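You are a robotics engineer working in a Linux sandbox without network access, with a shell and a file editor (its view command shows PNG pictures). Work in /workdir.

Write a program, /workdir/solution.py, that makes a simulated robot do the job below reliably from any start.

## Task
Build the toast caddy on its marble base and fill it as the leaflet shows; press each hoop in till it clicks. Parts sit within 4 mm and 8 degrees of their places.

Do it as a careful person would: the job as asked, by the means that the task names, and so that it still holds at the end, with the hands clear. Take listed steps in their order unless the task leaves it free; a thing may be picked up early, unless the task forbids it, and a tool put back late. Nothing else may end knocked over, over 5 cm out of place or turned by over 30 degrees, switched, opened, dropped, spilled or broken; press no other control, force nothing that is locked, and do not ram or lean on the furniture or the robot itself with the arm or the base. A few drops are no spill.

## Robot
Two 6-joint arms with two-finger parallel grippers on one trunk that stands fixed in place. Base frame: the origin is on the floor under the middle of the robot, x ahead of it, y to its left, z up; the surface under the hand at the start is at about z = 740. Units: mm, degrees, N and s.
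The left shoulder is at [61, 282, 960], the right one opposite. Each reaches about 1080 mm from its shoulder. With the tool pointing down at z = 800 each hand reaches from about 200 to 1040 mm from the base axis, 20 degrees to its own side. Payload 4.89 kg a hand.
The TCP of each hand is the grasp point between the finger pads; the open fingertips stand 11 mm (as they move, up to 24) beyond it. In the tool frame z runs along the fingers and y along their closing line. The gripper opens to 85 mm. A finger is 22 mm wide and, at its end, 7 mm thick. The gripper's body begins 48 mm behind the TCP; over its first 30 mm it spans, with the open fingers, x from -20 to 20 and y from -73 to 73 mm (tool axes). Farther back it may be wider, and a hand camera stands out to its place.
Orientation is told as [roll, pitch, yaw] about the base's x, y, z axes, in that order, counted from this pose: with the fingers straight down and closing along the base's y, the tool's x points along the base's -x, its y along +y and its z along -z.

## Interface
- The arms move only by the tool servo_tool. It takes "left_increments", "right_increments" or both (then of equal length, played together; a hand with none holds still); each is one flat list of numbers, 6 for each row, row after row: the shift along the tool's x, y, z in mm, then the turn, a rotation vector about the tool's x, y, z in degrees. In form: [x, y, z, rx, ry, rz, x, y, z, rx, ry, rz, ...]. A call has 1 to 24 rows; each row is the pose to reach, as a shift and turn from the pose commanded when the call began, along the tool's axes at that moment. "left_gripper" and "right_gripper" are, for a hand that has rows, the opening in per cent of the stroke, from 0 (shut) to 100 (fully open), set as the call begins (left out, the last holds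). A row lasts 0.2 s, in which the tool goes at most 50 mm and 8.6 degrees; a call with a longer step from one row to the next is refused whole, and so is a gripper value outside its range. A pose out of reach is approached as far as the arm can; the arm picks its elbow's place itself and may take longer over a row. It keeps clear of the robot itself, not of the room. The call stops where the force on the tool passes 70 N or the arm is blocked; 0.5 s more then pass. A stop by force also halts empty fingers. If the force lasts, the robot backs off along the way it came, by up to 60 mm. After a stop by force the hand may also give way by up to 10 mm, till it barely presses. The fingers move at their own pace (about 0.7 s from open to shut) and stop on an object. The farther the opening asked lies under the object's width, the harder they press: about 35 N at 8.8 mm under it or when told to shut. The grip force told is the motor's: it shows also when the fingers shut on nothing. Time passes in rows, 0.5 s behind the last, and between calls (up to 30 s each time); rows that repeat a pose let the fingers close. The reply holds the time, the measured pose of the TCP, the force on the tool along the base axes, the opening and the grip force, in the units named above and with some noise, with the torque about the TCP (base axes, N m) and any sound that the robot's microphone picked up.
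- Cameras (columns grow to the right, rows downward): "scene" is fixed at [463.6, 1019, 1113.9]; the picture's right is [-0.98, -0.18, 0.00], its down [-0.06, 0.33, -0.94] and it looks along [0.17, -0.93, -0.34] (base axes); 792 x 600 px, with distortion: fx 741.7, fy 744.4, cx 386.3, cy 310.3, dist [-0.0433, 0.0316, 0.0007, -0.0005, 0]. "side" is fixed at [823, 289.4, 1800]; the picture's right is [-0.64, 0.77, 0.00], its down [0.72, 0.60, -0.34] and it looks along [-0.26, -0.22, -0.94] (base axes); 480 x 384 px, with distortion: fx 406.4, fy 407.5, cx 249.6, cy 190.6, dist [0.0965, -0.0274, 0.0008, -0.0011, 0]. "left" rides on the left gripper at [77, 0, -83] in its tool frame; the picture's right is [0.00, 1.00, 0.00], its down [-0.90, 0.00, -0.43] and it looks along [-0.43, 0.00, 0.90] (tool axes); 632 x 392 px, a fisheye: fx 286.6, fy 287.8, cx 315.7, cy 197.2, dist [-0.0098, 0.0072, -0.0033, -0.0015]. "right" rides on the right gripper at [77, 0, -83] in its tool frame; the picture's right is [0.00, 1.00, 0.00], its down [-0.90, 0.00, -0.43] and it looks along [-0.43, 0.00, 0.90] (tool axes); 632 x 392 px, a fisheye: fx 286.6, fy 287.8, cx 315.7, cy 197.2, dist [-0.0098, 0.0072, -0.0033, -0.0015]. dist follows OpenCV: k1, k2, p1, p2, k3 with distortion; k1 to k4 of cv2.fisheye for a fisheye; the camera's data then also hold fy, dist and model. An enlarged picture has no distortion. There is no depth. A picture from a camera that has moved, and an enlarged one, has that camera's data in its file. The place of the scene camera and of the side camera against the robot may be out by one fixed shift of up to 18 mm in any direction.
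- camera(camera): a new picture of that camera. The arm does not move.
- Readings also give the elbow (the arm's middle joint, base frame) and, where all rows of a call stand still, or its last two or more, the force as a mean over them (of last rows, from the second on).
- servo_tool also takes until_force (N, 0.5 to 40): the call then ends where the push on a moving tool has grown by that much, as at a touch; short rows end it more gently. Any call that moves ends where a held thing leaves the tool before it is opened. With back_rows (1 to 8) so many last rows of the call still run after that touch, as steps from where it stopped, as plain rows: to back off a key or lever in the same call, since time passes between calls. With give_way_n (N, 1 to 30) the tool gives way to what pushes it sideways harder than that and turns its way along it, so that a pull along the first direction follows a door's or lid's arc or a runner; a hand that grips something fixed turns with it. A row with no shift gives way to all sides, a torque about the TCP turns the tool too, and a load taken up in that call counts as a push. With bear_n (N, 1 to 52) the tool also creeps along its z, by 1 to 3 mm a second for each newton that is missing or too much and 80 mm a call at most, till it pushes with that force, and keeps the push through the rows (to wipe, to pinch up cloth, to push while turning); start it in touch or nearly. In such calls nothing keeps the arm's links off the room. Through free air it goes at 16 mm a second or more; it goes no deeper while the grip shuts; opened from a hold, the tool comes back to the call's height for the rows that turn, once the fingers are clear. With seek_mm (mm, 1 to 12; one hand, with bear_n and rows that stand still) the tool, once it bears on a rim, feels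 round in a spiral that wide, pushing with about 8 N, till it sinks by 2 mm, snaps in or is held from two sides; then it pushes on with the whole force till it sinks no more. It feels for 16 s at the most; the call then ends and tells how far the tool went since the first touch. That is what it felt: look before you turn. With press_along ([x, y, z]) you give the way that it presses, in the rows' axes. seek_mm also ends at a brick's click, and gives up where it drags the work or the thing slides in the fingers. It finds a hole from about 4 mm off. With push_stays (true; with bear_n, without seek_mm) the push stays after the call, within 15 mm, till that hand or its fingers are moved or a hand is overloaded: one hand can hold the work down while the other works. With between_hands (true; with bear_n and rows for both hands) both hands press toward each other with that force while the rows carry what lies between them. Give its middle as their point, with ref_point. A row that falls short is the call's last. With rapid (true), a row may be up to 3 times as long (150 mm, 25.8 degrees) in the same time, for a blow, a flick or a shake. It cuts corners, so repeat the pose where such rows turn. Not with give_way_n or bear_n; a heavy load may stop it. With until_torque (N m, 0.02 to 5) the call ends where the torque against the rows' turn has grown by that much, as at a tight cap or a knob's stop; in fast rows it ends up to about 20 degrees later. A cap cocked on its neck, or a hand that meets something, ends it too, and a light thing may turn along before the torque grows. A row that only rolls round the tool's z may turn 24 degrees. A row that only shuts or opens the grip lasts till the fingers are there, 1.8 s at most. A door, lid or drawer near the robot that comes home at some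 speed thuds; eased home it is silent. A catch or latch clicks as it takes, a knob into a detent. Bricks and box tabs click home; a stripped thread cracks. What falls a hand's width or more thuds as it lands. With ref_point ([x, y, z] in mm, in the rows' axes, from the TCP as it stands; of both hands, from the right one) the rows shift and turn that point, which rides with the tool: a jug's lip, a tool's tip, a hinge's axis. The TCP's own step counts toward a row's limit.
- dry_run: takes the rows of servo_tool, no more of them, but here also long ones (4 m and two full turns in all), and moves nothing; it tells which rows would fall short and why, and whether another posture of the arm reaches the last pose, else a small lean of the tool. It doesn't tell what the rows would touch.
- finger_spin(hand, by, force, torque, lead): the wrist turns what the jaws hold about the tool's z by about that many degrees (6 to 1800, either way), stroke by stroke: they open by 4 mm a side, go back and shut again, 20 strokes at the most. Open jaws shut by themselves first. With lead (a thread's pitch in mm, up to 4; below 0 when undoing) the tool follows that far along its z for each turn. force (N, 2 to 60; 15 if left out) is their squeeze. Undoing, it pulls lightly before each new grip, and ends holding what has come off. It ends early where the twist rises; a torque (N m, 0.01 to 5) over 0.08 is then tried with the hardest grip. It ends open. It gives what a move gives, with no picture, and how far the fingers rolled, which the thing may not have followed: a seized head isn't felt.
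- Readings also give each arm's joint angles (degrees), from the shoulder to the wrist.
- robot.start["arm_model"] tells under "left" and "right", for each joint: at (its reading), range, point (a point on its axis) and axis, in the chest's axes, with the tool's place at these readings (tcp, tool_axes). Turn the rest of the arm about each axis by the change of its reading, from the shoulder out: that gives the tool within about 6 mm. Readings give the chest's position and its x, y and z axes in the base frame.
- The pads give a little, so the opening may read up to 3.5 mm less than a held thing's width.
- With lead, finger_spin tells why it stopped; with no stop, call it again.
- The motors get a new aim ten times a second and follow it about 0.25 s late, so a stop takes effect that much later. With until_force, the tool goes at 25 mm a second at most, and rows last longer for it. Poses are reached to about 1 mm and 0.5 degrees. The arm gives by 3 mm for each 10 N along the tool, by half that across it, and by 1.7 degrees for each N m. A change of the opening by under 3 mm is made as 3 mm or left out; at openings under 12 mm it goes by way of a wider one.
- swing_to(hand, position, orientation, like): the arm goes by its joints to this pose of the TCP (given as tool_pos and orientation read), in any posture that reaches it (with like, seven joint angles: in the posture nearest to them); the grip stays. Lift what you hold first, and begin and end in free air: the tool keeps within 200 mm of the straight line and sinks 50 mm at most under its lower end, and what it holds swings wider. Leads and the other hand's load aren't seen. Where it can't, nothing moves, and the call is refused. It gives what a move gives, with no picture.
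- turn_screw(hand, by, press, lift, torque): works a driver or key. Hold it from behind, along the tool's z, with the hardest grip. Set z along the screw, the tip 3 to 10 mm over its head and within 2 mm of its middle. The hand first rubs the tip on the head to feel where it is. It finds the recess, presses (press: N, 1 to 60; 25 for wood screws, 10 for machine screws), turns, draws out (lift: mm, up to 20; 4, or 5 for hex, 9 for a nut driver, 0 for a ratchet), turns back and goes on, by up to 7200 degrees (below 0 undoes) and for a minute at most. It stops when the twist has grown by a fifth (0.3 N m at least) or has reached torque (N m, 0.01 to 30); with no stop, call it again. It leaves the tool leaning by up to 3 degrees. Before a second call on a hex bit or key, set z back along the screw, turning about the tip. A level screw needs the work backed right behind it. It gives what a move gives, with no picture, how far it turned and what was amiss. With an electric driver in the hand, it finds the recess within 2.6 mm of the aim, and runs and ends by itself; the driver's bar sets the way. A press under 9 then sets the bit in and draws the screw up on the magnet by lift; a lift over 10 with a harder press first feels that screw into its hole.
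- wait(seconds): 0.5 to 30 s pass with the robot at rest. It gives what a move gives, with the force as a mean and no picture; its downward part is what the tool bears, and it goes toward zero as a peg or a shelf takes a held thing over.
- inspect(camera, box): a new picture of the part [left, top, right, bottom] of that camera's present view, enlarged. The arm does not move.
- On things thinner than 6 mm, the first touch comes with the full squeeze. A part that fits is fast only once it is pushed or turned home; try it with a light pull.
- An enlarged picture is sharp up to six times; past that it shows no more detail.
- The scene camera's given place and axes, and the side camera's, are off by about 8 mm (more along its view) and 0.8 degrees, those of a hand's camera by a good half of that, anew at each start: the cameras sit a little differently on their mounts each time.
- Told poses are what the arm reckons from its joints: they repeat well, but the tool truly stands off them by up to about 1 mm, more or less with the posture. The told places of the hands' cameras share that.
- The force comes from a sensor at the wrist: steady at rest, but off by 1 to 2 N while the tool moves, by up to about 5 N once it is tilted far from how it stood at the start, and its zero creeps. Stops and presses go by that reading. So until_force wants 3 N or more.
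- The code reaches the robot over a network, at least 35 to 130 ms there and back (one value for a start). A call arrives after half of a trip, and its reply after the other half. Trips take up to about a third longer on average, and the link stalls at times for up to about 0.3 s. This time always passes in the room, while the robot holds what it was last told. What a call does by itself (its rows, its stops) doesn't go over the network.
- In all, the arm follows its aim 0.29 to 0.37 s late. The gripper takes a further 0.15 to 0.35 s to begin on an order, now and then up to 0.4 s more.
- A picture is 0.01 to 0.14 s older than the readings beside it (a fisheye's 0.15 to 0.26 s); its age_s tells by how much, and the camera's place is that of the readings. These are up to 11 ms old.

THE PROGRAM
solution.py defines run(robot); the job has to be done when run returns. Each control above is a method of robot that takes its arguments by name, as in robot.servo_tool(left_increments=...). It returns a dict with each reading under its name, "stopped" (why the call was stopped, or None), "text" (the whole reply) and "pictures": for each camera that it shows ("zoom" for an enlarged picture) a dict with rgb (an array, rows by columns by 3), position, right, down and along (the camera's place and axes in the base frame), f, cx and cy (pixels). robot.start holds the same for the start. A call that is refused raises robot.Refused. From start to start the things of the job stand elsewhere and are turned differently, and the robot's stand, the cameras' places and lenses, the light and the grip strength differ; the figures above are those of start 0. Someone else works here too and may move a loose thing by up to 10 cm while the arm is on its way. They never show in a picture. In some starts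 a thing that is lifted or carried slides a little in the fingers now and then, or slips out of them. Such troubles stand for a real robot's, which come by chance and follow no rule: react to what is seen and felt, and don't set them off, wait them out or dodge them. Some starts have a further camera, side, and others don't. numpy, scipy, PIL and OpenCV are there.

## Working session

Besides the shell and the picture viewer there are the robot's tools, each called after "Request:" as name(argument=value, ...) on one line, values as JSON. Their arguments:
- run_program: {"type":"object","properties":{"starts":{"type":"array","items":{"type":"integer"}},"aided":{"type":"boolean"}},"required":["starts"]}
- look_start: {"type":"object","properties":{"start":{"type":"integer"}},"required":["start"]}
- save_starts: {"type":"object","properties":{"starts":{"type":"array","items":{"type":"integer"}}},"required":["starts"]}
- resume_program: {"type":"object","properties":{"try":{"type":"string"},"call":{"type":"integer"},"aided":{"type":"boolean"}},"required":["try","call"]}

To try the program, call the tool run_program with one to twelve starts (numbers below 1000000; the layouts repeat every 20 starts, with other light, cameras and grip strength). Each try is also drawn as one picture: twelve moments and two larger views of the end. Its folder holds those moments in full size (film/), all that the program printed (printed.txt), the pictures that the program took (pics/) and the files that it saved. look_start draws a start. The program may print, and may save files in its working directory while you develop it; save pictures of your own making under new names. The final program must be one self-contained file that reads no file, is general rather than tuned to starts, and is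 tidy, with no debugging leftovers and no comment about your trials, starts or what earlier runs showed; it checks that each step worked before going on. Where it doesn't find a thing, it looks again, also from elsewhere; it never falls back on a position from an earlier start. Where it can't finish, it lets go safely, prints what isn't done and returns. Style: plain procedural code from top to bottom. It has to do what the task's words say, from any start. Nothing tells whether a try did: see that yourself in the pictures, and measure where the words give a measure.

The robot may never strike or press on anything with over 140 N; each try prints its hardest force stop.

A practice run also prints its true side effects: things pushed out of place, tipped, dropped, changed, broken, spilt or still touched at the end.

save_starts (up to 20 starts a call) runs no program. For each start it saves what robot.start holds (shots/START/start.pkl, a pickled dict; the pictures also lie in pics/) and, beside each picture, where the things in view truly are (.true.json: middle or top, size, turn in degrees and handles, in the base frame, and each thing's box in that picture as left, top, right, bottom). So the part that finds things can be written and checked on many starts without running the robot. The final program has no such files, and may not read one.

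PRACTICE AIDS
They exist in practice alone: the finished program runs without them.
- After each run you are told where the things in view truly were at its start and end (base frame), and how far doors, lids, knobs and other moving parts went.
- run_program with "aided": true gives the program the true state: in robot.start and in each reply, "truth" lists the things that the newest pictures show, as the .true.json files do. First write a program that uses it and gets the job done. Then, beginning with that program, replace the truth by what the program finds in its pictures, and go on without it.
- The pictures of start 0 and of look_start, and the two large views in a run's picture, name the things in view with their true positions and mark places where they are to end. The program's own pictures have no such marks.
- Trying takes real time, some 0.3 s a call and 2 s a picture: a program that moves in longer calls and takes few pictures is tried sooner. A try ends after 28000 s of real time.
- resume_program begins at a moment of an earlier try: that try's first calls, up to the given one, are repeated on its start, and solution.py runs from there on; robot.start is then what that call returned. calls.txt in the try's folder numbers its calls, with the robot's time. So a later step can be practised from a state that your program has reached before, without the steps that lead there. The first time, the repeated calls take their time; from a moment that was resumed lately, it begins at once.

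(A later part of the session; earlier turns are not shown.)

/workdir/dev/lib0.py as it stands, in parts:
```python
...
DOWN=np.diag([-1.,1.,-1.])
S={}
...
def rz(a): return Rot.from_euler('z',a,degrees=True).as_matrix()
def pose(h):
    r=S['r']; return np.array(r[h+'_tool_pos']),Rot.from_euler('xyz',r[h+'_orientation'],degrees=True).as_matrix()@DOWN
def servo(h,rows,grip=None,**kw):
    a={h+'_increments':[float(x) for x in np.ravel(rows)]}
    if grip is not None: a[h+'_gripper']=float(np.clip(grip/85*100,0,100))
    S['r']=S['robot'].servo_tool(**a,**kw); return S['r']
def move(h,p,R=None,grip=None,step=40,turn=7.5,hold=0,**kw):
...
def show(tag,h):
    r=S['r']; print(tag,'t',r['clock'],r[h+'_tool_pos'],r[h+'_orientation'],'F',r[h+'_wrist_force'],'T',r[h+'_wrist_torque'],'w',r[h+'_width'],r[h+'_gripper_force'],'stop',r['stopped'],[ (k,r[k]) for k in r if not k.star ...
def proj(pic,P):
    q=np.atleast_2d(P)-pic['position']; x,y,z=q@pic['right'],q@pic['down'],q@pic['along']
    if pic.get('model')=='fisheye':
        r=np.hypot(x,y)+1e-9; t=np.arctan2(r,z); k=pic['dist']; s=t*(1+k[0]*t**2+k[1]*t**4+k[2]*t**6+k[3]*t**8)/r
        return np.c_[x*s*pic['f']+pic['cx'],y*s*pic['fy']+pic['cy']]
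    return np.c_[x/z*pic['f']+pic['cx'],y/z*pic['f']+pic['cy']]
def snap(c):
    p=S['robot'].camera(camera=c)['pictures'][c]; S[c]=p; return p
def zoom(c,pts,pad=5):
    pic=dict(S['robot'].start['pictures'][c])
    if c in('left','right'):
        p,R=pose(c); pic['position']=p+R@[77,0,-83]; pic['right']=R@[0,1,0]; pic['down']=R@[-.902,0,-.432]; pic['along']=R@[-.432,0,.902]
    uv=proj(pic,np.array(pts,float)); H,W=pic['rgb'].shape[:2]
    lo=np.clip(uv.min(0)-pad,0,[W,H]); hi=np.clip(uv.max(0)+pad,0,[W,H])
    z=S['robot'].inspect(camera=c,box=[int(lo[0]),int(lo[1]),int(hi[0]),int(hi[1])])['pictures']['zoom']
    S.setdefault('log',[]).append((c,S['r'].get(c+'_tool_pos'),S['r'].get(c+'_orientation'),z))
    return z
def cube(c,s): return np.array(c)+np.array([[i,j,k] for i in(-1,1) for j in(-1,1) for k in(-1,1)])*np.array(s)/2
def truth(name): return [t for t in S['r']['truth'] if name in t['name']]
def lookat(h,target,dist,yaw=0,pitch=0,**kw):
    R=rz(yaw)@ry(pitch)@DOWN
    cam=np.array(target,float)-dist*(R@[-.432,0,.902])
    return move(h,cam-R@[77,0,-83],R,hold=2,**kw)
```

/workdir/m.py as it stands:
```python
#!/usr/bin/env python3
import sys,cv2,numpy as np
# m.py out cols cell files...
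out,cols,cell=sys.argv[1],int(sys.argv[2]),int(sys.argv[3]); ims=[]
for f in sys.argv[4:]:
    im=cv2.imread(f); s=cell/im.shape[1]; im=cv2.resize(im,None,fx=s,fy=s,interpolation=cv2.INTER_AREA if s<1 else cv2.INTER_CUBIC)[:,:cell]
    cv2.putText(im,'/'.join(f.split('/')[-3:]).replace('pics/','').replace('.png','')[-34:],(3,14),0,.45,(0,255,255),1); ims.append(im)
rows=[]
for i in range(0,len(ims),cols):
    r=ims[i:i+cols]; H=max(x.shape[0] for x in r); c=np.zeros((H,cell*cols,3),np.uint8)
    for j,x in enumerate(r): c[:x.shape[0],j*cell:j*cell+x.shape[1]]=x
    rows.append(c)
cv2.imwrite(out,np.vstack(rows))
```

View /workdir/v/a.png

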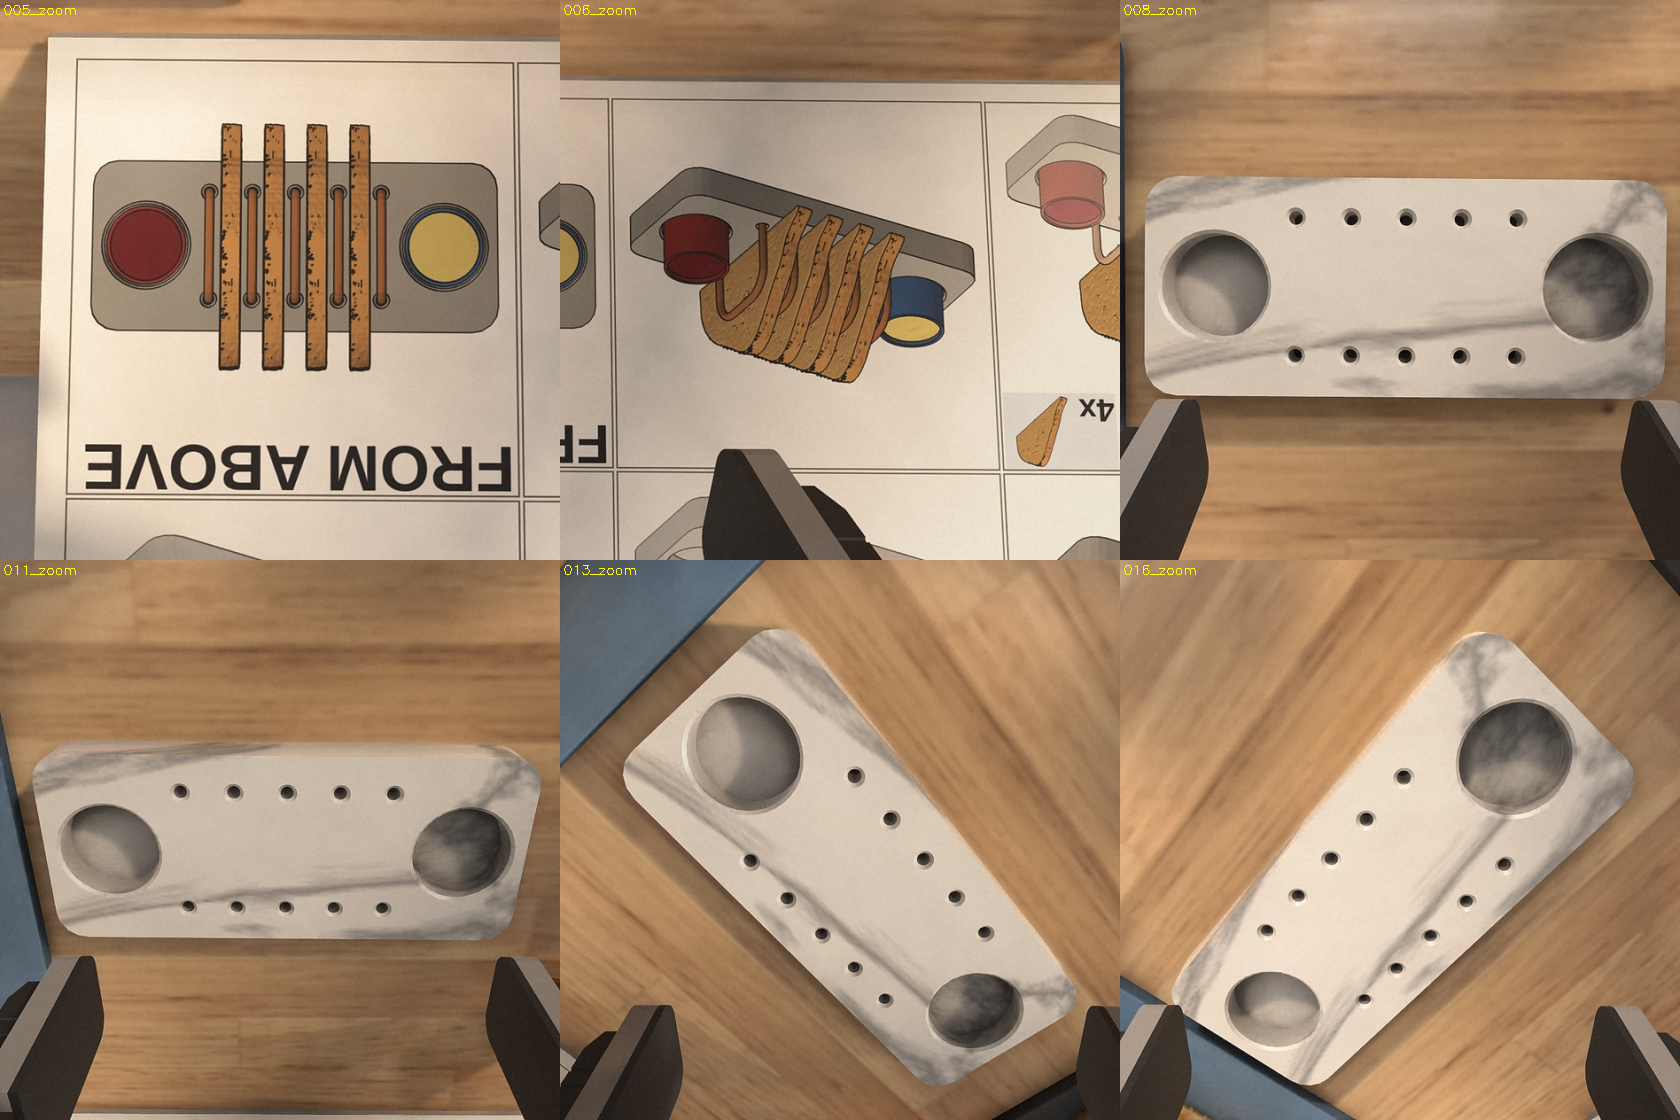

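View /workdir/v/b.png

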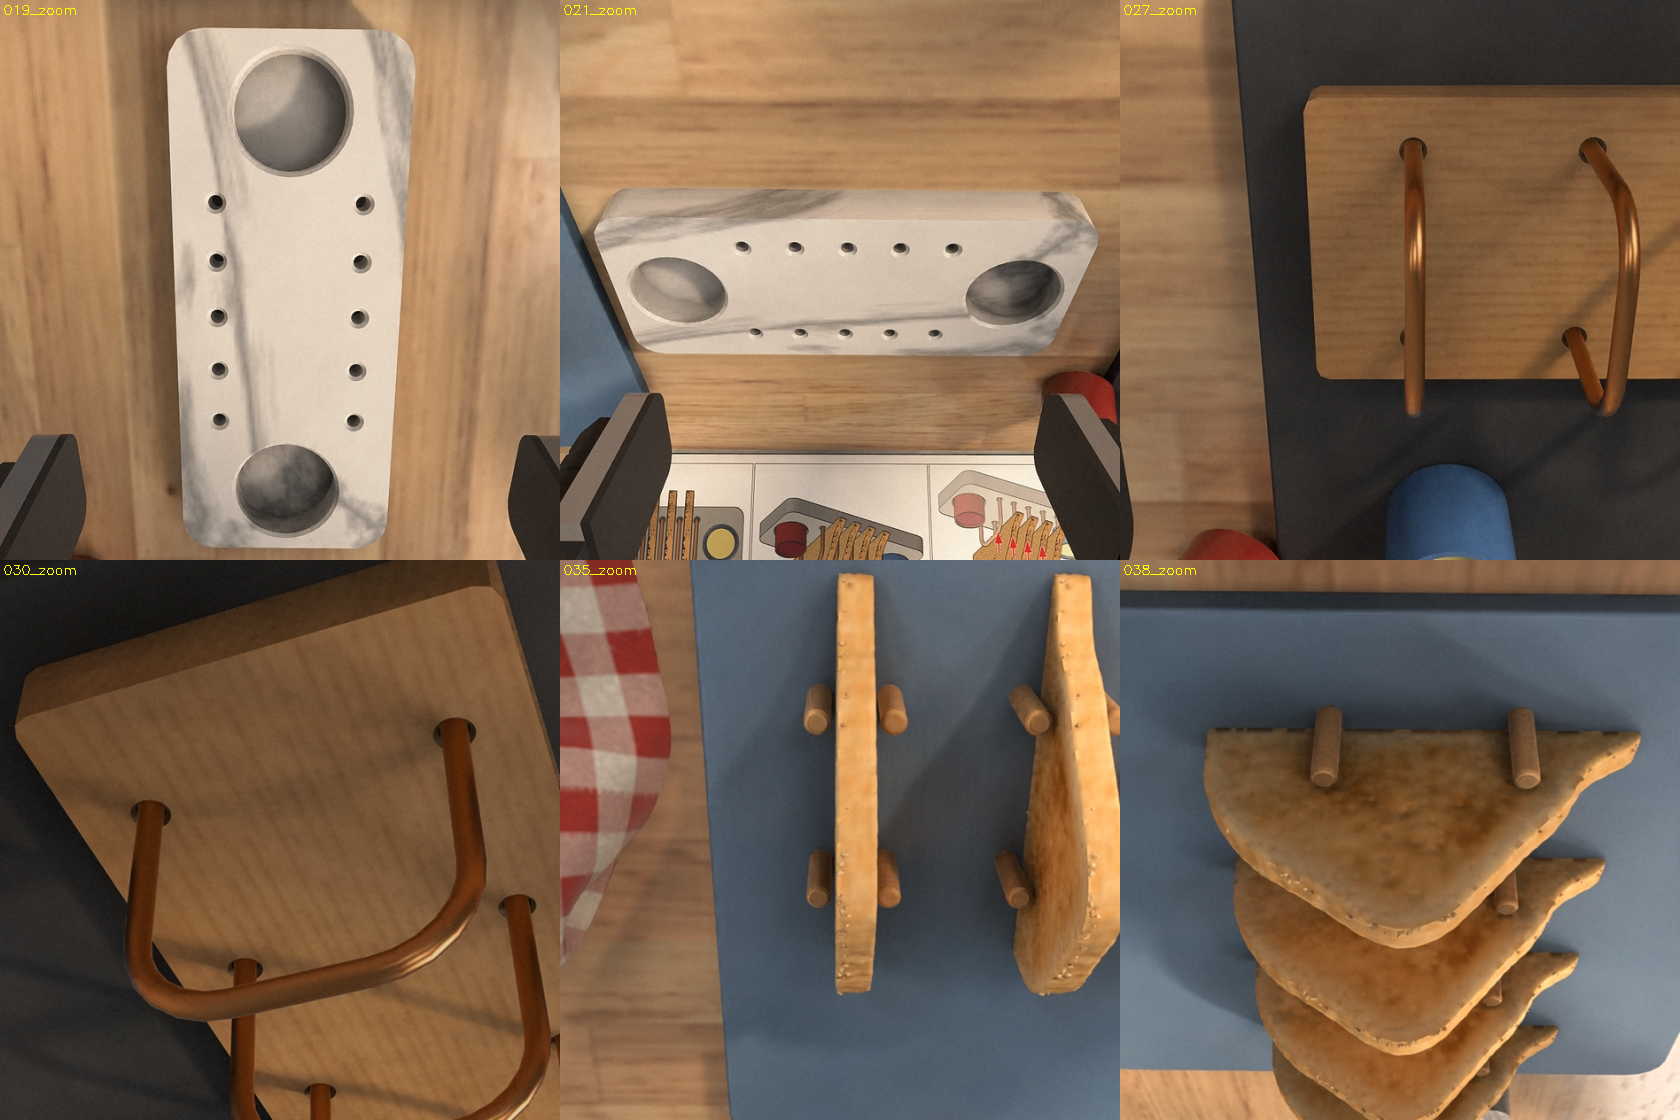

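```bash
cd /workdir; cat > dev/t_cal.py <<'E'
import sys; sys.path.insert(0,'dev')
from lib0 import *
from scipy.optimize import least_squares
log=pickle.load(open('runs/003_start3/log.pkl','rb'))
def ortho(pic,c,z,half,res):
    a=np.arange(-half[0],half[0]+1e-6,res); b=np.arange(-half[1],half[1]+1e-6,res)
    X,Y=np.meshgrid(a+c[0],b+c[1],indexing='ij')
    uv=proj(pic,np.c_[X.ravel(),Y.ravel(),np.full(X.size,z)]).reshape(*X.shape,2).astype('f4')
    return cv2.remap(pic['rgb'],uv[...,0],uv[...,1],cv2.INTER_CUBIC)
obs=[]
for h,p,o,z in log[2:8]:
    R=Rot.from_euler('xyz',o,degrees=True).as_matrix()@DOWN
    print(R.T@(z['position']-p),R.T@z['along'],R.T@z['right'],z['f'])
    im=ortho(z,(568,26),762,(60,125),.2); g=cv2.GaussianBlur(im.astype('f4').mean(2),(0,0),2)
    pts=[]
    for i in(-30,30):
        for j in range(-2,3):
            r,c=int((60+i)/.2),int((125+24*j)/.2); w=g[r-45:r+45,c-45:c+45]
            m=(w<(w.min()+np.median(w))/2*0.9); yy,xx=np.nonzero(m)
            P=np.array([568-60+(r-45+yy.mean())*.2,26-125+(c-45+xx.mean())*.2,762]); pts.append(proj(z,P)[0])
    obs.append((np.array(p),R,z,np.array(pts)))
def res(x):
    out=[]
    H=np.array([[i*x[10],j*x[11],0] for i in(-1,1) for j in range(-2,3)])@rz(x[3]).T+x[:3]
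    for p,R,z,uv in obs:
        D=R@Rot.from_rotvec(x[7:10],degrees=True).as_matrix()@R.T
        q=dict(z,position=z['position']+R@x[4:7],right=D@z['right'],down=D@z['down'],along=D@z['along'])
        out.append((proj(q,H)-uv).ravel()*260/z['f'])
    return np.concatenate(out)
s=least_squares(res,[568,26,762,0,0,0,0,0,0,0,30,24]); print(s.x.round(2),s.fun.std()); print(s.fun.reshape(6,10,2).mean(1).round(2))
x=s.x
def fix(p,R,z):
    D=R@Rot.from_rotvec(x[7:10],degrees=True).as_matrix()@R.T
    return dict(z,position=z['position']+R@x[4:7],right=D@z['right'],down=D@z['down'],along=D@z['along'])
im=ortho(fix(*obs[0][:3]),x[:2],x[2]+1,(60,125),.16)
for k in range(-120,121,10): cv2.line(im,(int((125+k)/.16),370),(int((125+k)/.16),380),(0,255,0))
cv2.imwrite('v/a.png',im[:,:,::-1])
# toast profile
h,p,o,z=log[-1]
X,Z=np.meshgrid(np.arange(-80,80,.2)+575,np.arange(835,745,-.2))
uv=proj(z,np.c_[X.ravel(),np.full(X.size,-360.),Z.ravel()]).reshape(*X.shape,2).astype('f4')
im=cv2.remap(z['rgb'],uv[...,0],uv[...,1],cv2.INTER_CUBIC)
for k in range(0,800,50): cv2.line(im,(k,0),(k,450),(0,255,0)); 
for k in range(25,450,50): cv2.line(im,(0,k),(800,k),(0,255,0))
cv2.imwrite('v/b.png',im[:,:,::-1])
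E
python3 dev/t_cal.py
```

```text
[ 77.59011684   0.48162688 -82.56870959] [-0.42966785 -0.00145622  0.90294581] [3.97373665e-04 9.99999461e-01 1.70862413e-03] 689.6
[ 77.4   0.5 -82.6] [-4.287e-01 -8.000e-04  9.034e-01] [7.0e-04 1.0e+00 1.1e-03] 638.5
[ 76.83486655   0.96263363 -82.89714482] [-0.42778447  0.00143811  0.90391053] [ 9.39862948e-04  1.00002931e+00 -1.10925304e-03] 657.7
[ 77.78859222  -0.16137088 -82.87188232] [-0.42960719 -0.00151857  0.90300914] [0.00147352 0.99999717 0.00234956] 658.7
[ 76.58227426   0.39335968 -82.45429363] [-0.42943419  0.00176443  0.90304888] [ 0.00148688  0.99999935 -0.00126096] 705.1
[ 77.67048523   0.4219687  -83.07429004] [-4.28898175e-01 -1.93608621e-05  9.03373143e-01] [1.25569665e-03 1.00000463e+00 6.49794560e-04] 605.5
[ 5.6739e+02  2.6270e+01  7.6027e+02  6.2000e-01 -1.8570e+01 -4.2300e+00
  4.0920e+01 -3.0000e-02  8.0000e-02 -1.2700e+00  2.4290e+01  1.9450e+01] 0.19663492420152962
[[ 0.41 -0.11]
 [-0.07  0.01]
 [-0.2  -0.03]
 [ 0.1   0.09]
 [ 0.1   0.15]
 [-0.34 -0.1 ]]
```

View /workdir/v/a.png

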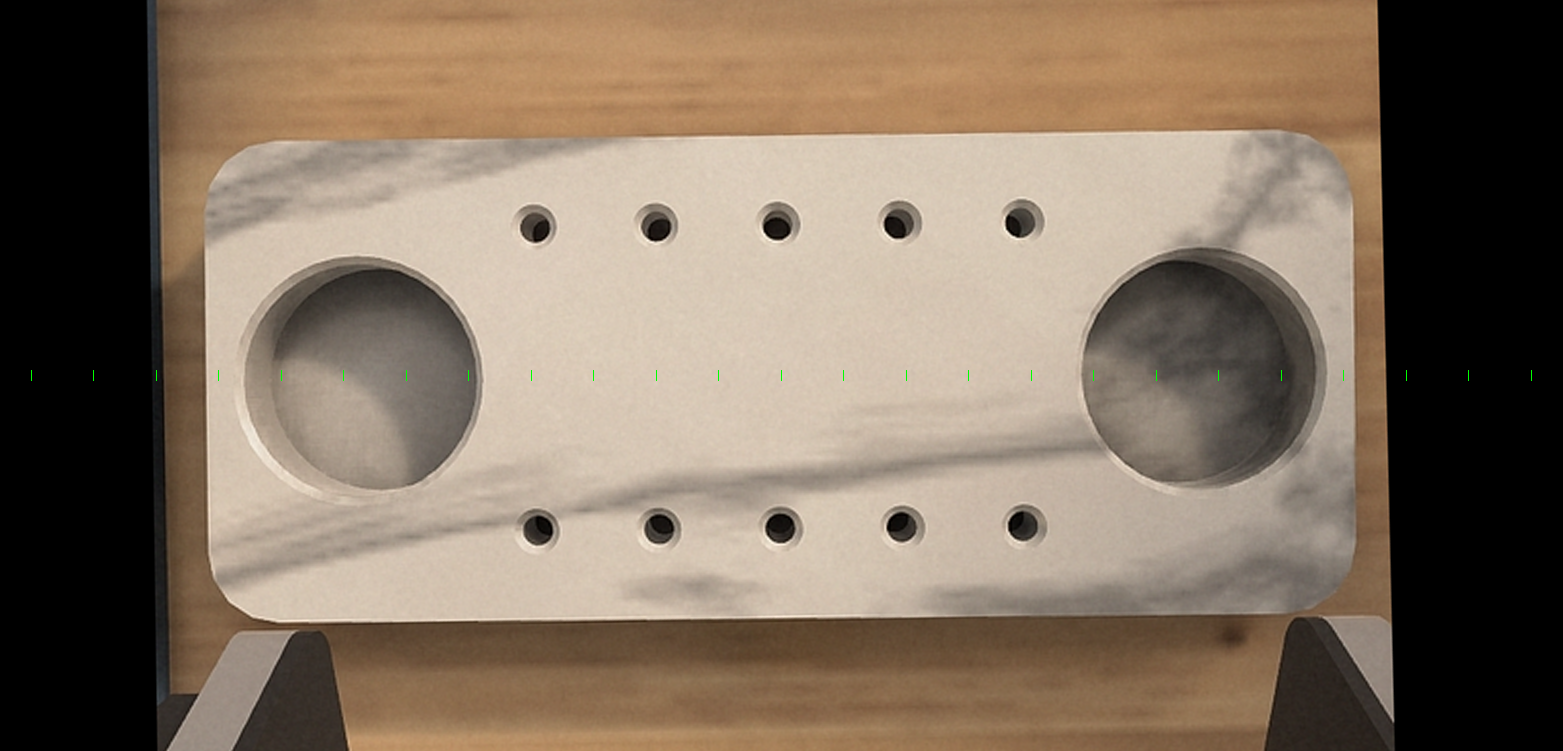

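View /workdir/v/b.png

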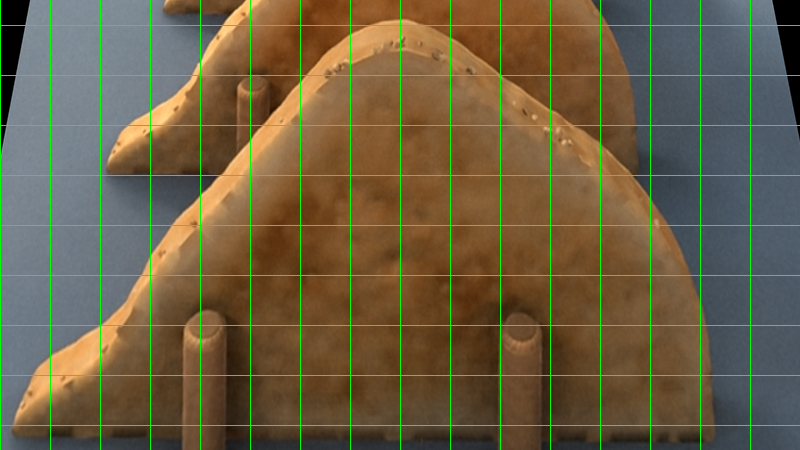

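```bash
cd /workdir; cat > dev/e2.py <<'E'
def run(robot):
    S['robot']=robot; S['r']=robot.start
    b=np.array(truth('marble')[0]['centre'])+[0,0,11]
    hp=sorted([np.array(x['centre']) for x in truth('hoop')],key=lambda c:c[1])
    G=np.array([550,60,950.])
    move('left',G,rz(90)@DOWN)
    lookat('right',G,230,90,-64.4); show('r','right')
    for g in (85,30,12,0):
        servo('left',[[0]*6]*6,g); show('g','left'); zoom('right',cube(G+[0,0,10],[110 if g>50 else 70,10,70]))
    move('right',pose('right')[0]+[0,-150,0]); 
    lookat('right',b+[0,0,25],260,90,-35); show('r','right')
    for k in range(2):
        h=hp[k]
        move('left',[h[0],h[1],900],DOWN,grip=30,hold=2); show('over','left')
        move('left',[h[0],h[1],827],DOWN,hold=2); show('at','left')
        servo('left',[[0]*6]*5,0); show('grip','left')
        move('left',[h[0],h[1],900],DOWN,hold=2); show('up','left')
        snap('left'); zoom('left',cube(pose('left')[0]+[-10,0,-40],[70,40,70]))
        t=b+[0,48*0-48+24*k,0]
        move('left',[t[0],t[1],900],DOWN,hold=2)
        move('left',[t[0],t[1],844],DOWN,hold=3); show('above','left'); print(truth('hoop'))
        zoom('left',cube(t+[-30,0,10],[30,50,30])); zoom('right',cube(t+[0,0,35],[90,20,90]))
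        for i in range(8):
            move('left',pose('left')[0]-[0,0,4],DOWN,hold=2,until_force=10); show('down','left')
            if S['r']['stopped']: break
        zoom('right',cube(t+[0,0,35],[90,20,90]))
        for i in range(4):
            servo('left',[[0,0,3,0,0,0]]*3); show('press','left'); print([x['centre'] for x in truth('hoop')])
            if 'click' in S['r']['text']: print(S['r']['text']); break
        zoom('right',cube(t+[0,0,35],[90,20,90]))
        servo('left',[[0]*6]*4,14); show('open','left')
        move('left',[t[0],t[1],900],DOWN); print(truth('hoop'))
    pickle.dump(S['log'],open('log.pkl','wb'))
E
cat dev/lib0.py dev/e2.py > solution.py
```

```text
(no output)
```

Request:
run_program(starts=[3], aided=true)

```text
start 3: the program ran to its end; ended at 87 s after 64 calls; force stops 0; side effects: none; picture: runs/004_start3/film.png
truly, at the start (base frame, mm): marble caddy base middle [568.0, 26.0, 751.0], turned 0.0 degrees; red jam pot middle [675.0, 174.0, 767.0], turned -171.0 degrees; blue butter pot middle [640.0, 258.0, 772.0], turned 98.0 degrees; toast triangle middle [575.0, -156.0, 788.0], turned 0.0 degrees; toast triangle middle [575.0, -222.0, 788.0], turned 0.0 degrees; toast triangle middle [575.0, -288.0, 788.0], turned 0.0 degrees; toast triangle middle [575.0, -354.0, 788.0], turned 0.0 degrees; copper hoop middle [530.0, 445.0, 783.0], turned 0.0 degrees; copper hoop middle [530.0, 395.0, 783.0], turned 0.0 degrees; copper hoop middle [530.0, 345.0, 783.0], turned 0.0 degrees; copper hoop middle [530.0, 295.0, 783.0], turned 0.0 degrees; copper hoop middle [530.0, 245.0, 783.0], turned 0.0 degrees; black parts board middle [590.0, 345.0, 752.0], turned -90.0 degrees; blue cooling board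 middle [594.0, -255.0, 759.0], turned -90.0 degrees; leaflet middle [860.0, 24.0, 873.0], turned -90.0 degrees; napkin middle [576.0, -520.0, 763.0], its own corners [[583.0, -535.0, 741.0], [639.0, -601.0, 745.0], [652.0, -529.0, 771.0], [457.0, -433.0, 743.0]], 23% lying open
truly, at the end (base frame, mm): marble caddy base middle [568.0, 26.0, 751.0], turned -1.0 degrees; red jam pot middle [675.0, 173.0, 767.0], turned -171.0 degrees; blue butter pot middle [640.0, 258.0, 772.0], turned 98.0 degrees; toast triangle middle [575.0, -156.0, 788.0], turned 0.0 degrees; toast triangle middle [575.0, -222.0, 788.0], turned 0.0 degrees; toast triangle middle [575.0, -288.0, 788.0], turned 0.0 degrees; toast triangle middle [575.0, -354.0, 788.0], turned 0.0 degrees; copper hoop middle [530.0, 445.0, 783.0], turned 0.0 degrees; copper hoop middle [530.0, 395.0, 783.0], turned 0.0 degrees; copper hoop middle [530.0, 345.0, 783.0], turned 0.0 degrees; copper hoop middle [568.0, 2.0, 779.0], turned 0.0 degrees; copper hoop middle [568.0, -22.0, 779.0], turned 0.0 degrees; blue cooling board middle [594.0, -255.0, 759.0], turned -90.0 degrees; leaflet middle [860.0, 24.0, 873.0], turned -90.0 degrees; black parts board middle [590.0, 345.0, 752.0], turned -90.0 degrees; napkin middle [576.0, -520.0, 763.0], its own corners [[583.0, -535.0, 741.0], [639.0, -601.0, 745.0], [652.0, -529.0, 771.0], [457.0, -433.0, 743.0]], 23% lying open
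3, 0.1, 0.0] F [0.4, 0.2, 0.0] T [-0.05, -0.06, 0.03] w 4.7 38.2 stop None []
down t 71.3 [567.7, 2.3, 832.0] [-0.3, 0.2, 0.0] F [0.3, 0.3, 0.1] T [0.06, -0.01, 0.02] w 4.7 38.7 stop None []
down t 72.7 [567.7, 2.1, 827.9] [0.0, -0.2, 0.0] F [0.1, 0.1, 0.7] T [0.0, 0.0, 0.03] w 4.7 38.3 stop None []
down t 74.0 [567.7, 2.1, 824.4] [0.0, -0.1, 0.0] F [-0.3, 0.2, 1.5] T [-0.02, -0.03, 0.02] w 4.7 38.1 stop None []
down t 75.4 [568.4, 1.5, 823.9] [0.3, 0.1, 0.0] F [-0.2, 0.1, 8.6] T [0.01, 0.05, 0.03] w 4.7 38.6 stop None []
down t 76.7 [568.3, 1.7, 823.2] [-0.2, 0.2, 0.1] F [-3.5, 2.7, 16.4] T [0.06, 0.13, -0.02] w 4.7 38.4 stop None [('heard', 'snap')]
down t 78.1 [568.4, 1.8, 821.9] [-0.2, 0.0, 0.0] F [-4.3, 3.8, 22.6] T [0.07, 0.1, -0.03] w 4.7 38.3 stop None []
press t 79.5 [568.7, 1.8, 819.3] [-0.2, -0.1, 0.1] F [-1.3, 2.4, 22.5] T [0.08, 0.04, -0.03] w 4.7 38.6 stop None []
[[530.0, 445.0, 783.0], [530.0, 395.0, 783.0], [530.0, 345.0, 783.0], [568.0, 2.0, 779.0], [568.0, -22.0, 779.0]]
press t 80.8 [568.3, 1.9, 816.7] [-0.3, -0.2, 0.1] F [-1.5, 2.8, 23.5] T [0.03, -0.02, -0.03] w 4.7 38.1 stop None []
[[530.0, 445.0, 783.0], [530.0, 395.0, 783.0], [530.0, 345.0, 783.0], [568.0, 2.0, 779.0], [568.0, -22.0, 779.0]]
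press t 82.2 [568.6, 1.8, 813.8] [-0.1, -0.4, 0.0] F [-1.7, 3.0, 22.7] T [0.02, -0.01, -0.01] w 4.3 38.2 stop None []
[[530.0, 445.0, 783.0], [530.0, 395.0, 783.0], [530.0, 345.0, 783.0], [568.0, 2.0, 779.0], [568.0, -22.0, 779.0]]
press t 83.5 [568.7, 1.8, 810.6] [-0.1, -0.4, 0.0] F [-1.8, 2.9, 22.8] T [0.04, 0.01, 0.0] w 4.3 37.7 stop None []
[[530.0, 445.0, 783.0], [530.0, 395.0, 783.0], [530.0, 345.0, 783.0], [568.0, 2.0, 779.0], [568.0, -22.0, 779.0]]
open t 86.0 [568.6, 1.8, 810.6] [-0.1, -0.4, 0.0] F [0.1, 0.1, 0.6] T [-0.01, 0.0, 0.03] w 13.9 0.1 stop None []
[{'name': 'copper hoop', 'centre': [530.0, 445.0, 783.0], 'size': [65.0, 5.0, 66.0], 'yaw': 0.0, 'tilt': 0, 'foot_top_z': [750.0, 816.0]}, {'name': 'copper hoop', 'centre': [530.0, 395.0, 783.0], 'size': [65.0, 5.0, 66.0], 'yaw': 0.0, 'tilt': 0, 'foot_top_z': [750.0, 816.0]}, {'name': 'copper hoop', 'centre': [530.0, 345.0, 783.0], 'size': [65.0, 5.0, 66.0], 'yaw': 0.0, 'tilt': 0, 'foot_top_z': [750.0, 816.0]}, {'name': 'copper hoop', 'centre': [568.0, 2.0, 779.0], 'size': [65.0, 5.0, 66.0], 'yaw': 0.0, 'tilt': 0, 'foot_top_z': [746.0, 813.0]}, {'name': 'copper hoop', 'centre': [568.0, -22.0, 779.0], 'size': [65.0, 5.0, 66.0], 'yaw': 0.0, 'tilt': 0, 'foot_top_z': [746.0, 813.0]}]
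```

```bash
cd /workdir; grep -v "^\[" runs/004_start3/printed.txt | cut -c1-170 | head -28; cd runs/004_start3/pics; /workdir/m.py /workdir/v/a.png 4 420 $(ls *zoom.png | head -9) $(ls *left.png | tail -1)
```

```text
r t 7.3 [550.2, -62.1, 983.4] [0.0, -64.4, 89.9] F [-0.4, -0.7, -1.4] T [0.27, 0.08, -0.14] w 85.2 0.1 stop None []
g t 9.3 [550.1, 59.8, 949.8] [-0.2, 0.1, 89.8] F [0.0, 0.3, 0.2] T [-0.03, -0.01, 0.01] w 85.2 0.1 stop None []
g t 12.3 [550.1, 59.8, 949.8] [-0.2, 0.1, 89.8] F [0.3, 0.3, 0.1] T [-0.02, 0.05, 0.01] w 30.1 0.0 stop None []
g t 14.7 [550.1, 59.8, 949.7] [-0.2, 0.1, 89.8] F [0.0, 0.2, -0.1] T [-0.02, 0.01, -0.01] w 12.1 0.1 stop None []
g t 17.1 [550.1, 59.8, 949.8] [-0.2, 0.1, 89.8] F [-0.4, 0.4, 0.0] T [-0.04, -0.05, 0.01] w 0.0 33.7 stop None []
r t 20.7 [567.5, -90.3, 890.1] [0.1, -34.9, 90.3] F [0.1, -0.7, -0.7] T [0.16, 0.06, -0.04] w 85.2 0.0 stop None []
over t 24.2 [529.6, 244.5, 900.2] [0.3, 0.3, 0.4] F [0.1, -0.1, 0.3] T [0.02, -0.01, 0.02] w 30.1 0.1 stop None []
at t 25.8 [529.6, 245.6, 827.0] [-0.1, 0.0, -0.1] F [-0.2, 0.2, 0.5] T [0.0, -0.02, 0.01] w 30.1 0.0 stop None []
grip t 28.1 [529.6, 245.6, 827.0] [-0.1, 0.0, -0.1] F [-0.5, -0.1, 0.4] T [0.05, -0.06, 0.02] w 4.7 38.4 stop None []
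up t 29.7 [530.0, 245.1, 899.9] [-0.1, 0.0, -0.1] F [0.2, -0.4, -0.7] T [0.05, 0.02, 0.01] w 4.7 38.3 stop None []
above t 34.1 [568.0, -21.6, 844.0] [0.2, -0.3, -0.1] F [0.0, -0.3, 0.3] T [0.06, -0.02, 0.02] w 4.7 38.6 stop None []
down t 35.6 [567.9, -21.5, 840.3] [-0.1, 0.1, 0.4] F [0.0, -0.1, 0.1] T [0.02, -0.01, 0.03] w 4.7 38.9 stop None []
down t 37.0 [567.7, -21.7, 836.3] [-0.1, 0.1, -0.1] F [-0.4, -0.6, 1.1] T [0.07, -0.01, 0.01] w 4.7 37.8 stop None []
down t 38.3 [567.4, -21.7, 832.0] [0.2, -0.1, -0.2] F [-0.6, -0.7, 0.7] T [0.04, 0.09, 0.0] w 4.7 38.8 stop None []
down t 39.7 [567.8, -21.4, 828.3] [0.2, 0.0, 0.3] F [-0.1, -0.1, 0.5] T [0.03, -0.01, 0.03] w 4.7 38.5 stop None []
down t 41.0 [567.9, -21.5, 824.6] [-0.1, 0.3, -0.2] F [0.1, -0.2, 1.9] T [0.04, -0.03, 0.01] w 4.7 38.2 stop None []
down t 42.4 [567.2, -22.1, 823.0] [-0.2, -0.2, -0.2] F [-2.4, -1.6, 6.2] T [0.05, 0.08, 0.01] w 4.7 38.1 stop None [('heard', 'snap')]
down t 43.7 [567.3, -22.2, 823.0] [0.0, -0.1, 0.0] F [-4.9, 0.2, 14.1] T [0.06, -0.01, -0.11] w 4.7 38.6 stop None []
down t 45.1 [567.8, -22.1, 822.4] [0.0, 0.0, 0.0] F [-6.1, 1.6, 22.2] T [0.09, 0.1, -0.11] w 4.7 38.1 stop None []
press t 46.5 [568.3, -22.3, 819.3] [0.0, -0.2, 0.1] F [-5.2, 1.6, 22.9] T [0.08, 0.03, -0.11] w 4.7 38.6 stop None []
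press t 47.8 [568.5, -22.0, 816.9] [0.0, -0.3, 0.1] F [-3.8, 1.9, 23.5] T [0.02, 0.01, -0.12] w 4.7 38.0 stop None []
press t 49.2 [568.8, -22.0, 814.1] [-0.1, -0.3, 0.1] F [-4.5, 2.2, 23.8] T [-0.01, -0.02, -0.11] w 4.3 38.1 stop None []
press t 50.5 [568.9, -22.3, 811.1] [-0.1, -0.3, 0.1] F [-4.6, 2.0, 23.4] T [-0.01, -0.03, -0.1] w 4.3 37.8 stop None []
open t 53.0 [568.9, -22.2, 811.1] [0.0, -0.4, 0.0] F [0.2, -0.2, 0.7] T [0.02, 0.03, 0.03] w 13.9 0.1 stop None []
over t 57.1 [528.4, 294.9, 900.0] [0.1, 0.3, 0.0] F [0.6, -0.3, 0.3] T [0.05, 0.07, 0.01] w 30.1 0.0 stop None []
at t 58.6 [530.1, 294.6, 826.8] [-0.1, -0.1, 0.0] F [0.1, 0.2, 0.6] T [-0.02, 0.01, 0.01] w 30.1 0.0 stop None []
grip t 61.0 [530.1, 294.5, 826.9] [-0.1, -0.1, 0.0] F [0.3, 0.0, 0.5] T [0.0, 0.04, 0.01] w 4.7 38.4 stop None []
up t 62.5 [529.7, 295.2, 900.2] [-0.1, -0.1, 0.0] F [0.2, -0.3, -0.4] T [0.05, 0.02, 0.03] w 4.7 38.2 stop None []
```

View /workdir/v/a.png

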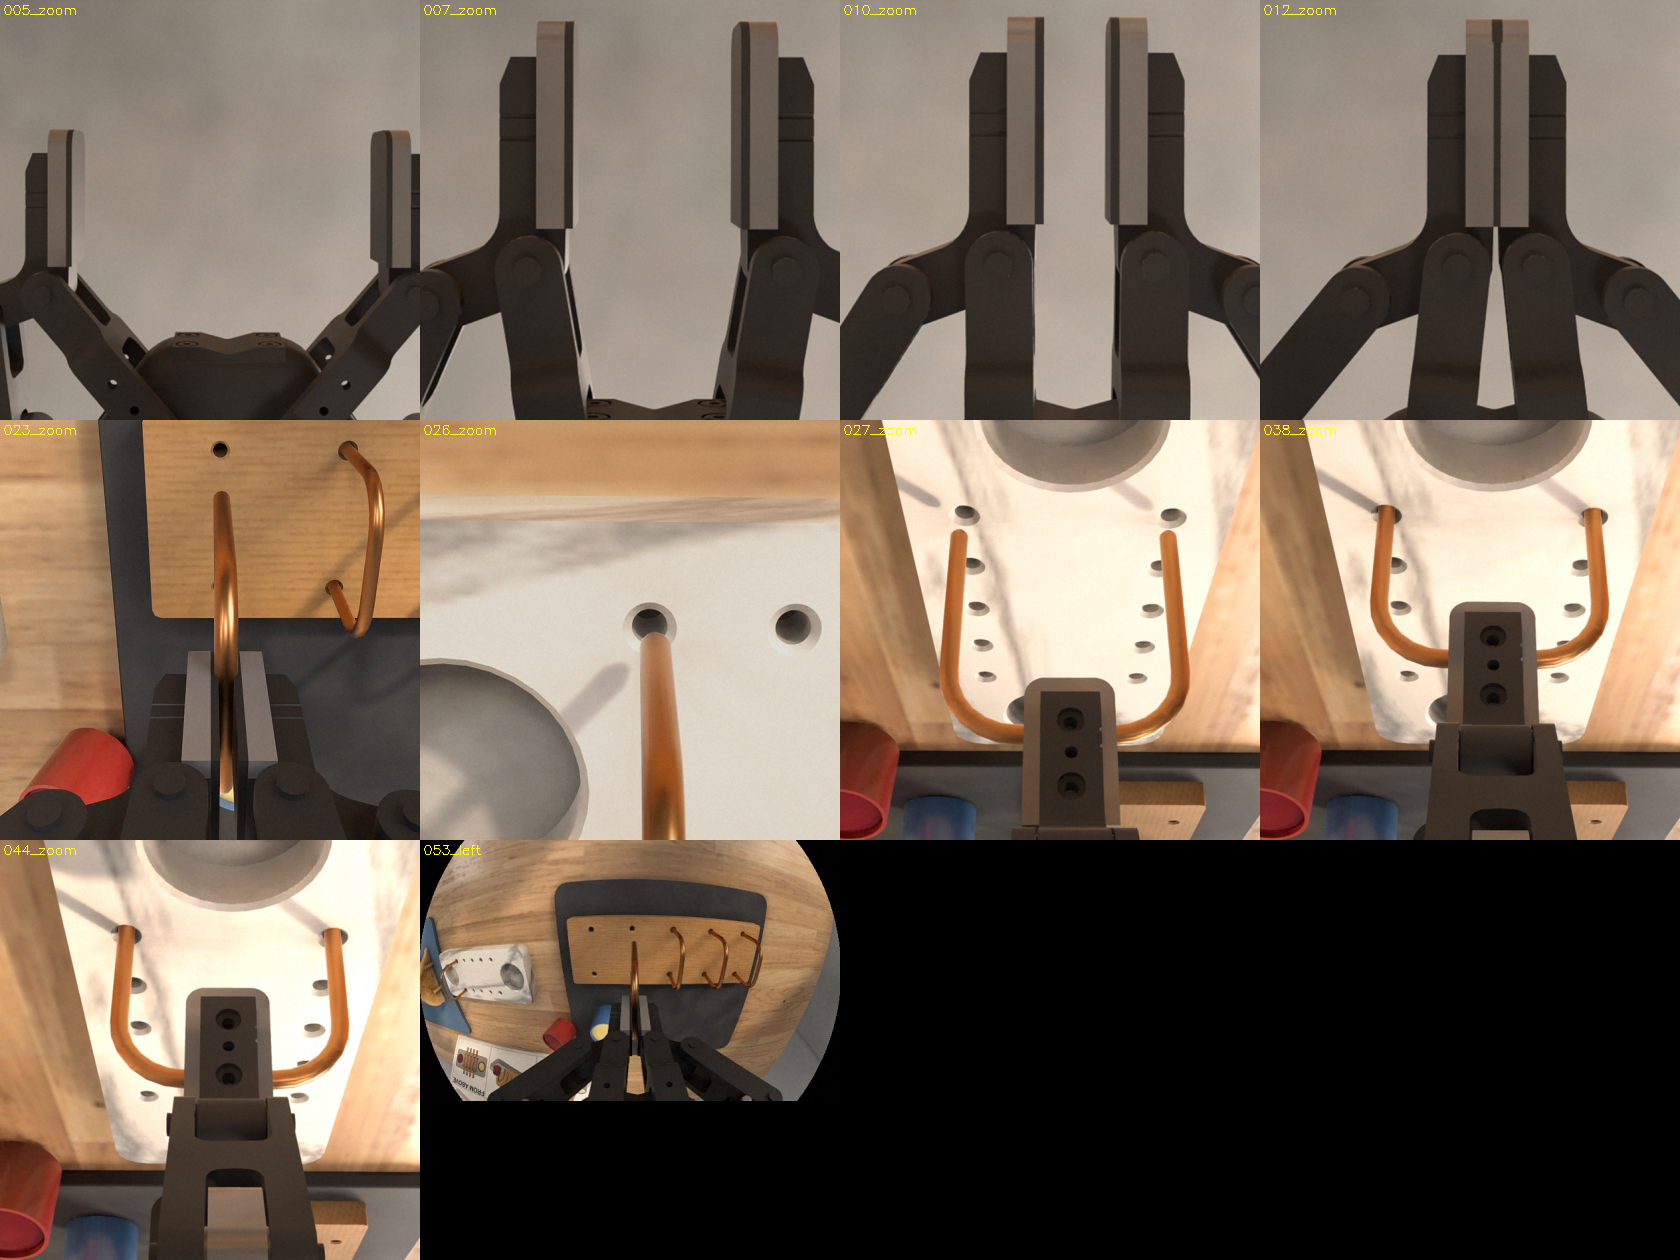

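```bash
cd /workdir; cat > dev/lib1.py <<'E'
import numpy as np, cv2, pickle, time
from scipy.spatial.transform import Rotation as Rot
DOWN=np.diag([-1.,1.,-1.])
S={}
def rx(a): return Rot.from_euler('x',a,degrees=True).as_matrix()
def ry(a): return Rot.from_euler('y',a,degrees=True).as_matrix()
def rz(a): return Rot.from_euler('z',a,degrees=True).as_matrix()
def meas(h):
    r=S['r']; return np.array(r[h+'_tool_pos']),Rot.from_euler('xyz',r[h+'_orientation'],degrees=True).as_matrix()@DOWN
def pose(h):
    if h+'cmd' not in S: S[h+'cmd']=meas(h)
    return S[h+'cmd']
def servo(h,rows,grip=None,**kw):
    p,R=pose(h)
    a={h+'_increments':[float(x) for x in np.ravel(rows)]}
    if grip is not None: a[h+'_gripper']=float(np.clip(grip/85*100,0,100))
    r=S['r']=S['robot'].servo_tool(**a,**kw)
    S[h+'cmd']=(p+R@np.array(rows[-1][:3],float),R@Rot.from_rotvec(rows[-1][3:],degrees=True).as_matrix())
    ex=[k for k in r if not k.startswith(('left_','right_','chest','text','truth','pictures','clock','stopped','left joints','right joints'))]
    if r['stopped'] or ex: print('   !',r['clock'],r['stopped'],[(k,r[k]) for k in ex])
    if r['stopped'] or any('touch' in k for k in ex): S[h+'cmd']=meas(h)
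    if S.get('held'):
        m=meas(h); c=[t for t in truth(S['held'])]
        if c:
            t=min(c,key=lambda t:np.linalg.norm(t['centre']-m[0]))
            print('   held',r['clock'],S['held'],(m[1].T@(t['centre']-m[0])).round(1),'yaw',round(t['yaw']-r[h+'_orientation'][2]),'tilt',t['tilt'],'w',r[h+'_width'],r[h+'_gripper_force'],'F',r[h+'_wrist_force'],'err',(m[0]-S[h+'cmd'][0]).round(1),r[h+'_orientation'][:2])
    for t in r.get('truth',[]):
        if any(k in t['name'] for k in('pot','base','board','napkin','leaflet')) and not (S.get('held') and S['held'] in t['name']):
            o=S.setdefault('tr',{}).get(t['name'])
            if o is not None and np.linalg.norm(np.array(o)-t['centre'])>3: print('   MOVED',r['clock'],t['name'],o,t['centre'],t.get('yaw'),t.get('tilt'),'hand',r[h+'_tool_pos'])
        S.setdefault('tr',{})[t['name']]=t['centre']
    return r
def move(h,p,R=None,grip=None,step=40,turn=7.5,hold=0,**kw):
    while True:
        p0,R0=pose(h); R1=R0 if R is None else R
        d=R0.T@(np.array(p,float)-p0); w=Rot.from_matrix(R0.T@R1).as_rotvec(degrees=True)
        n=max(1,int(np.ceil(max(np.linalg.norm(d)/step,np.linalg.norm(w)/turn))))
        m=min(n,24-hold)
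        rows=[np.r_[d,w]*(i+1)/n for i in range(m)]
        if m==n: rows+= [rows[-1]]*hold
        r=servo(h,rows,grip,**kw)
        if m==n or r['stopped']: return r
E
sed -n '/^def show/,$p' dev/lib0.py | sed 's/p,R=pose(c)/p,R=meas(c)/' >> dev/lib1.py
cat > dev/e3.py <<'E'
def base():
    t=truth('marble')[0]; return np.array(t['centre'])+[0,0,11],t['yaw']
def run(robot):
    S['robot']=robot; S['r']=robot.start
    move('right',[500,-450,1000]); move('left',[520,150,1050]); snap('left')
    for k in range(5):
        L=[x for x in truth('hoop') if np.linalg.norm(x['centre']-base()[0])>100 and x['tilt']<10]
        if not L: break
        t=min(L,key=lambda x:x['centre'][1]); h=t['centre']; print('HOOP',k,h)
        move('left',[h[0],h[1],900],rz(t['yaw'])@DOWN,grip=30)
        t=min(truth('hoop'),key=lambda x:np.linalg.norm(np.array(x['centre'])-h)); 
        if np.linalg.norm(np.array(t['centre'])-h)>2: print('MOVED hoop',h,t)
        h=t['centre']
        move('left',[h[0],h[1],825],rz(t['yaw'])@DOWN)
        S['held']='hoop'; servo('left',[[0]*6],0)
        move('left',[h[0],h[1],900])
        b,yaw=base(); t=b+rz(yaw)@[0,-48+24*k,0]
        move('left',[t[0],t[1],900],rz(yaw)@DOWN)
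        b,yaw=base(); t=b+rz(yaw)@[0,-48+24*k,0]
        move('left',[t[0],t[1],842],rz(yaw)@DOWN,hold=1)
        move('left',[t[0],t[1],818],until_force=6)
        if meas('left')[0][2]<826:
            for i in range(5):
                r=servo('left',[[0,0,1.5,0,0,0]]*2)
                if 'heard' in r: break
        S['held']=None
        servo('left',[[0]*6],14); move('left',[t[0],t[1],900]); print([(x['centre'],x['tilt']) for x in truth('hoop')])
    for name,side in(('blue butter',1),('red jam',-1)):
        move('left',[520,150,1050],DOWN,grip=85); snap('left')
        if not truth(name): continue
        t=truth(name)[0]; print('POT',t)
        if t['tilt']>30: continue
        b,yaw=base(); R=rz(yaw+90*side*-1)@DOWN
        c=t['centre']; move('left',[c[0],c[1],900],R); c=truth(name)[0]['centre']; move('left',[c[0],c[1],900],R)
        move('left',[c[0],c[1],c[2]+17]); S['held']=name; servo('left',[[0]*6],0)
        move('left',[c[0],c[1],900]); b,yaw=base(); t=b+rz(yaw)@[0,83*side,0]
        move('left',[t[0],t[1],900]); move('left',[t[0],t[1],807],hold=1); move('left',[t[0],t[1],780],until_force=5)
        S['held']=None; servo('left',[[0]*6],60); move('left',[t[0],t[1],900]); print(truth(name),t)
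    move('left',[500,450,1000],DOWN); move('right',[520,-150,1050]); snap('right')
    for k in range(4):
        L=[x for x in truth('toast') if np.linalg.norm(x['centre']-base()[0])>100 and x['tilt']<10]
        if not L: break
        t=max(L,key=lambda x:x['centre'][1]); h=t['centre']+rz(t['yaw'])@[7,0,0]; print('TOAST',k,h)
        move('right',[h[0],h[1],930],rz(t['yaw'])@DOWN,grip=35)
        move('right',[h[0],h[1],826+24-(10 if k%2 else 20)])
        S['held']='toast'; servo('right',[[0]*6],10.5 if k<2 else 0)
        move('right',[h[0],h[1],930])
        b,yaw=base(); t=b+rz(yaw)@[7,36-24*k,0]
        move('right',[t[0],t[1],930],rz(yaw)@DOWN); move('right',[t[0],t[1],870],step=20); move('right',[t[0],t[1],835],until_force=3)
        S['held']=None; servo('right',[[0]*6],16); move('right',[t[0],t[1],930]); print([(x['centre'],x['tilt']) for x in truth('toast')],t)
E
cat dev/lib1.py dev/e3.py > solution.py
```

```text
(no output)
```

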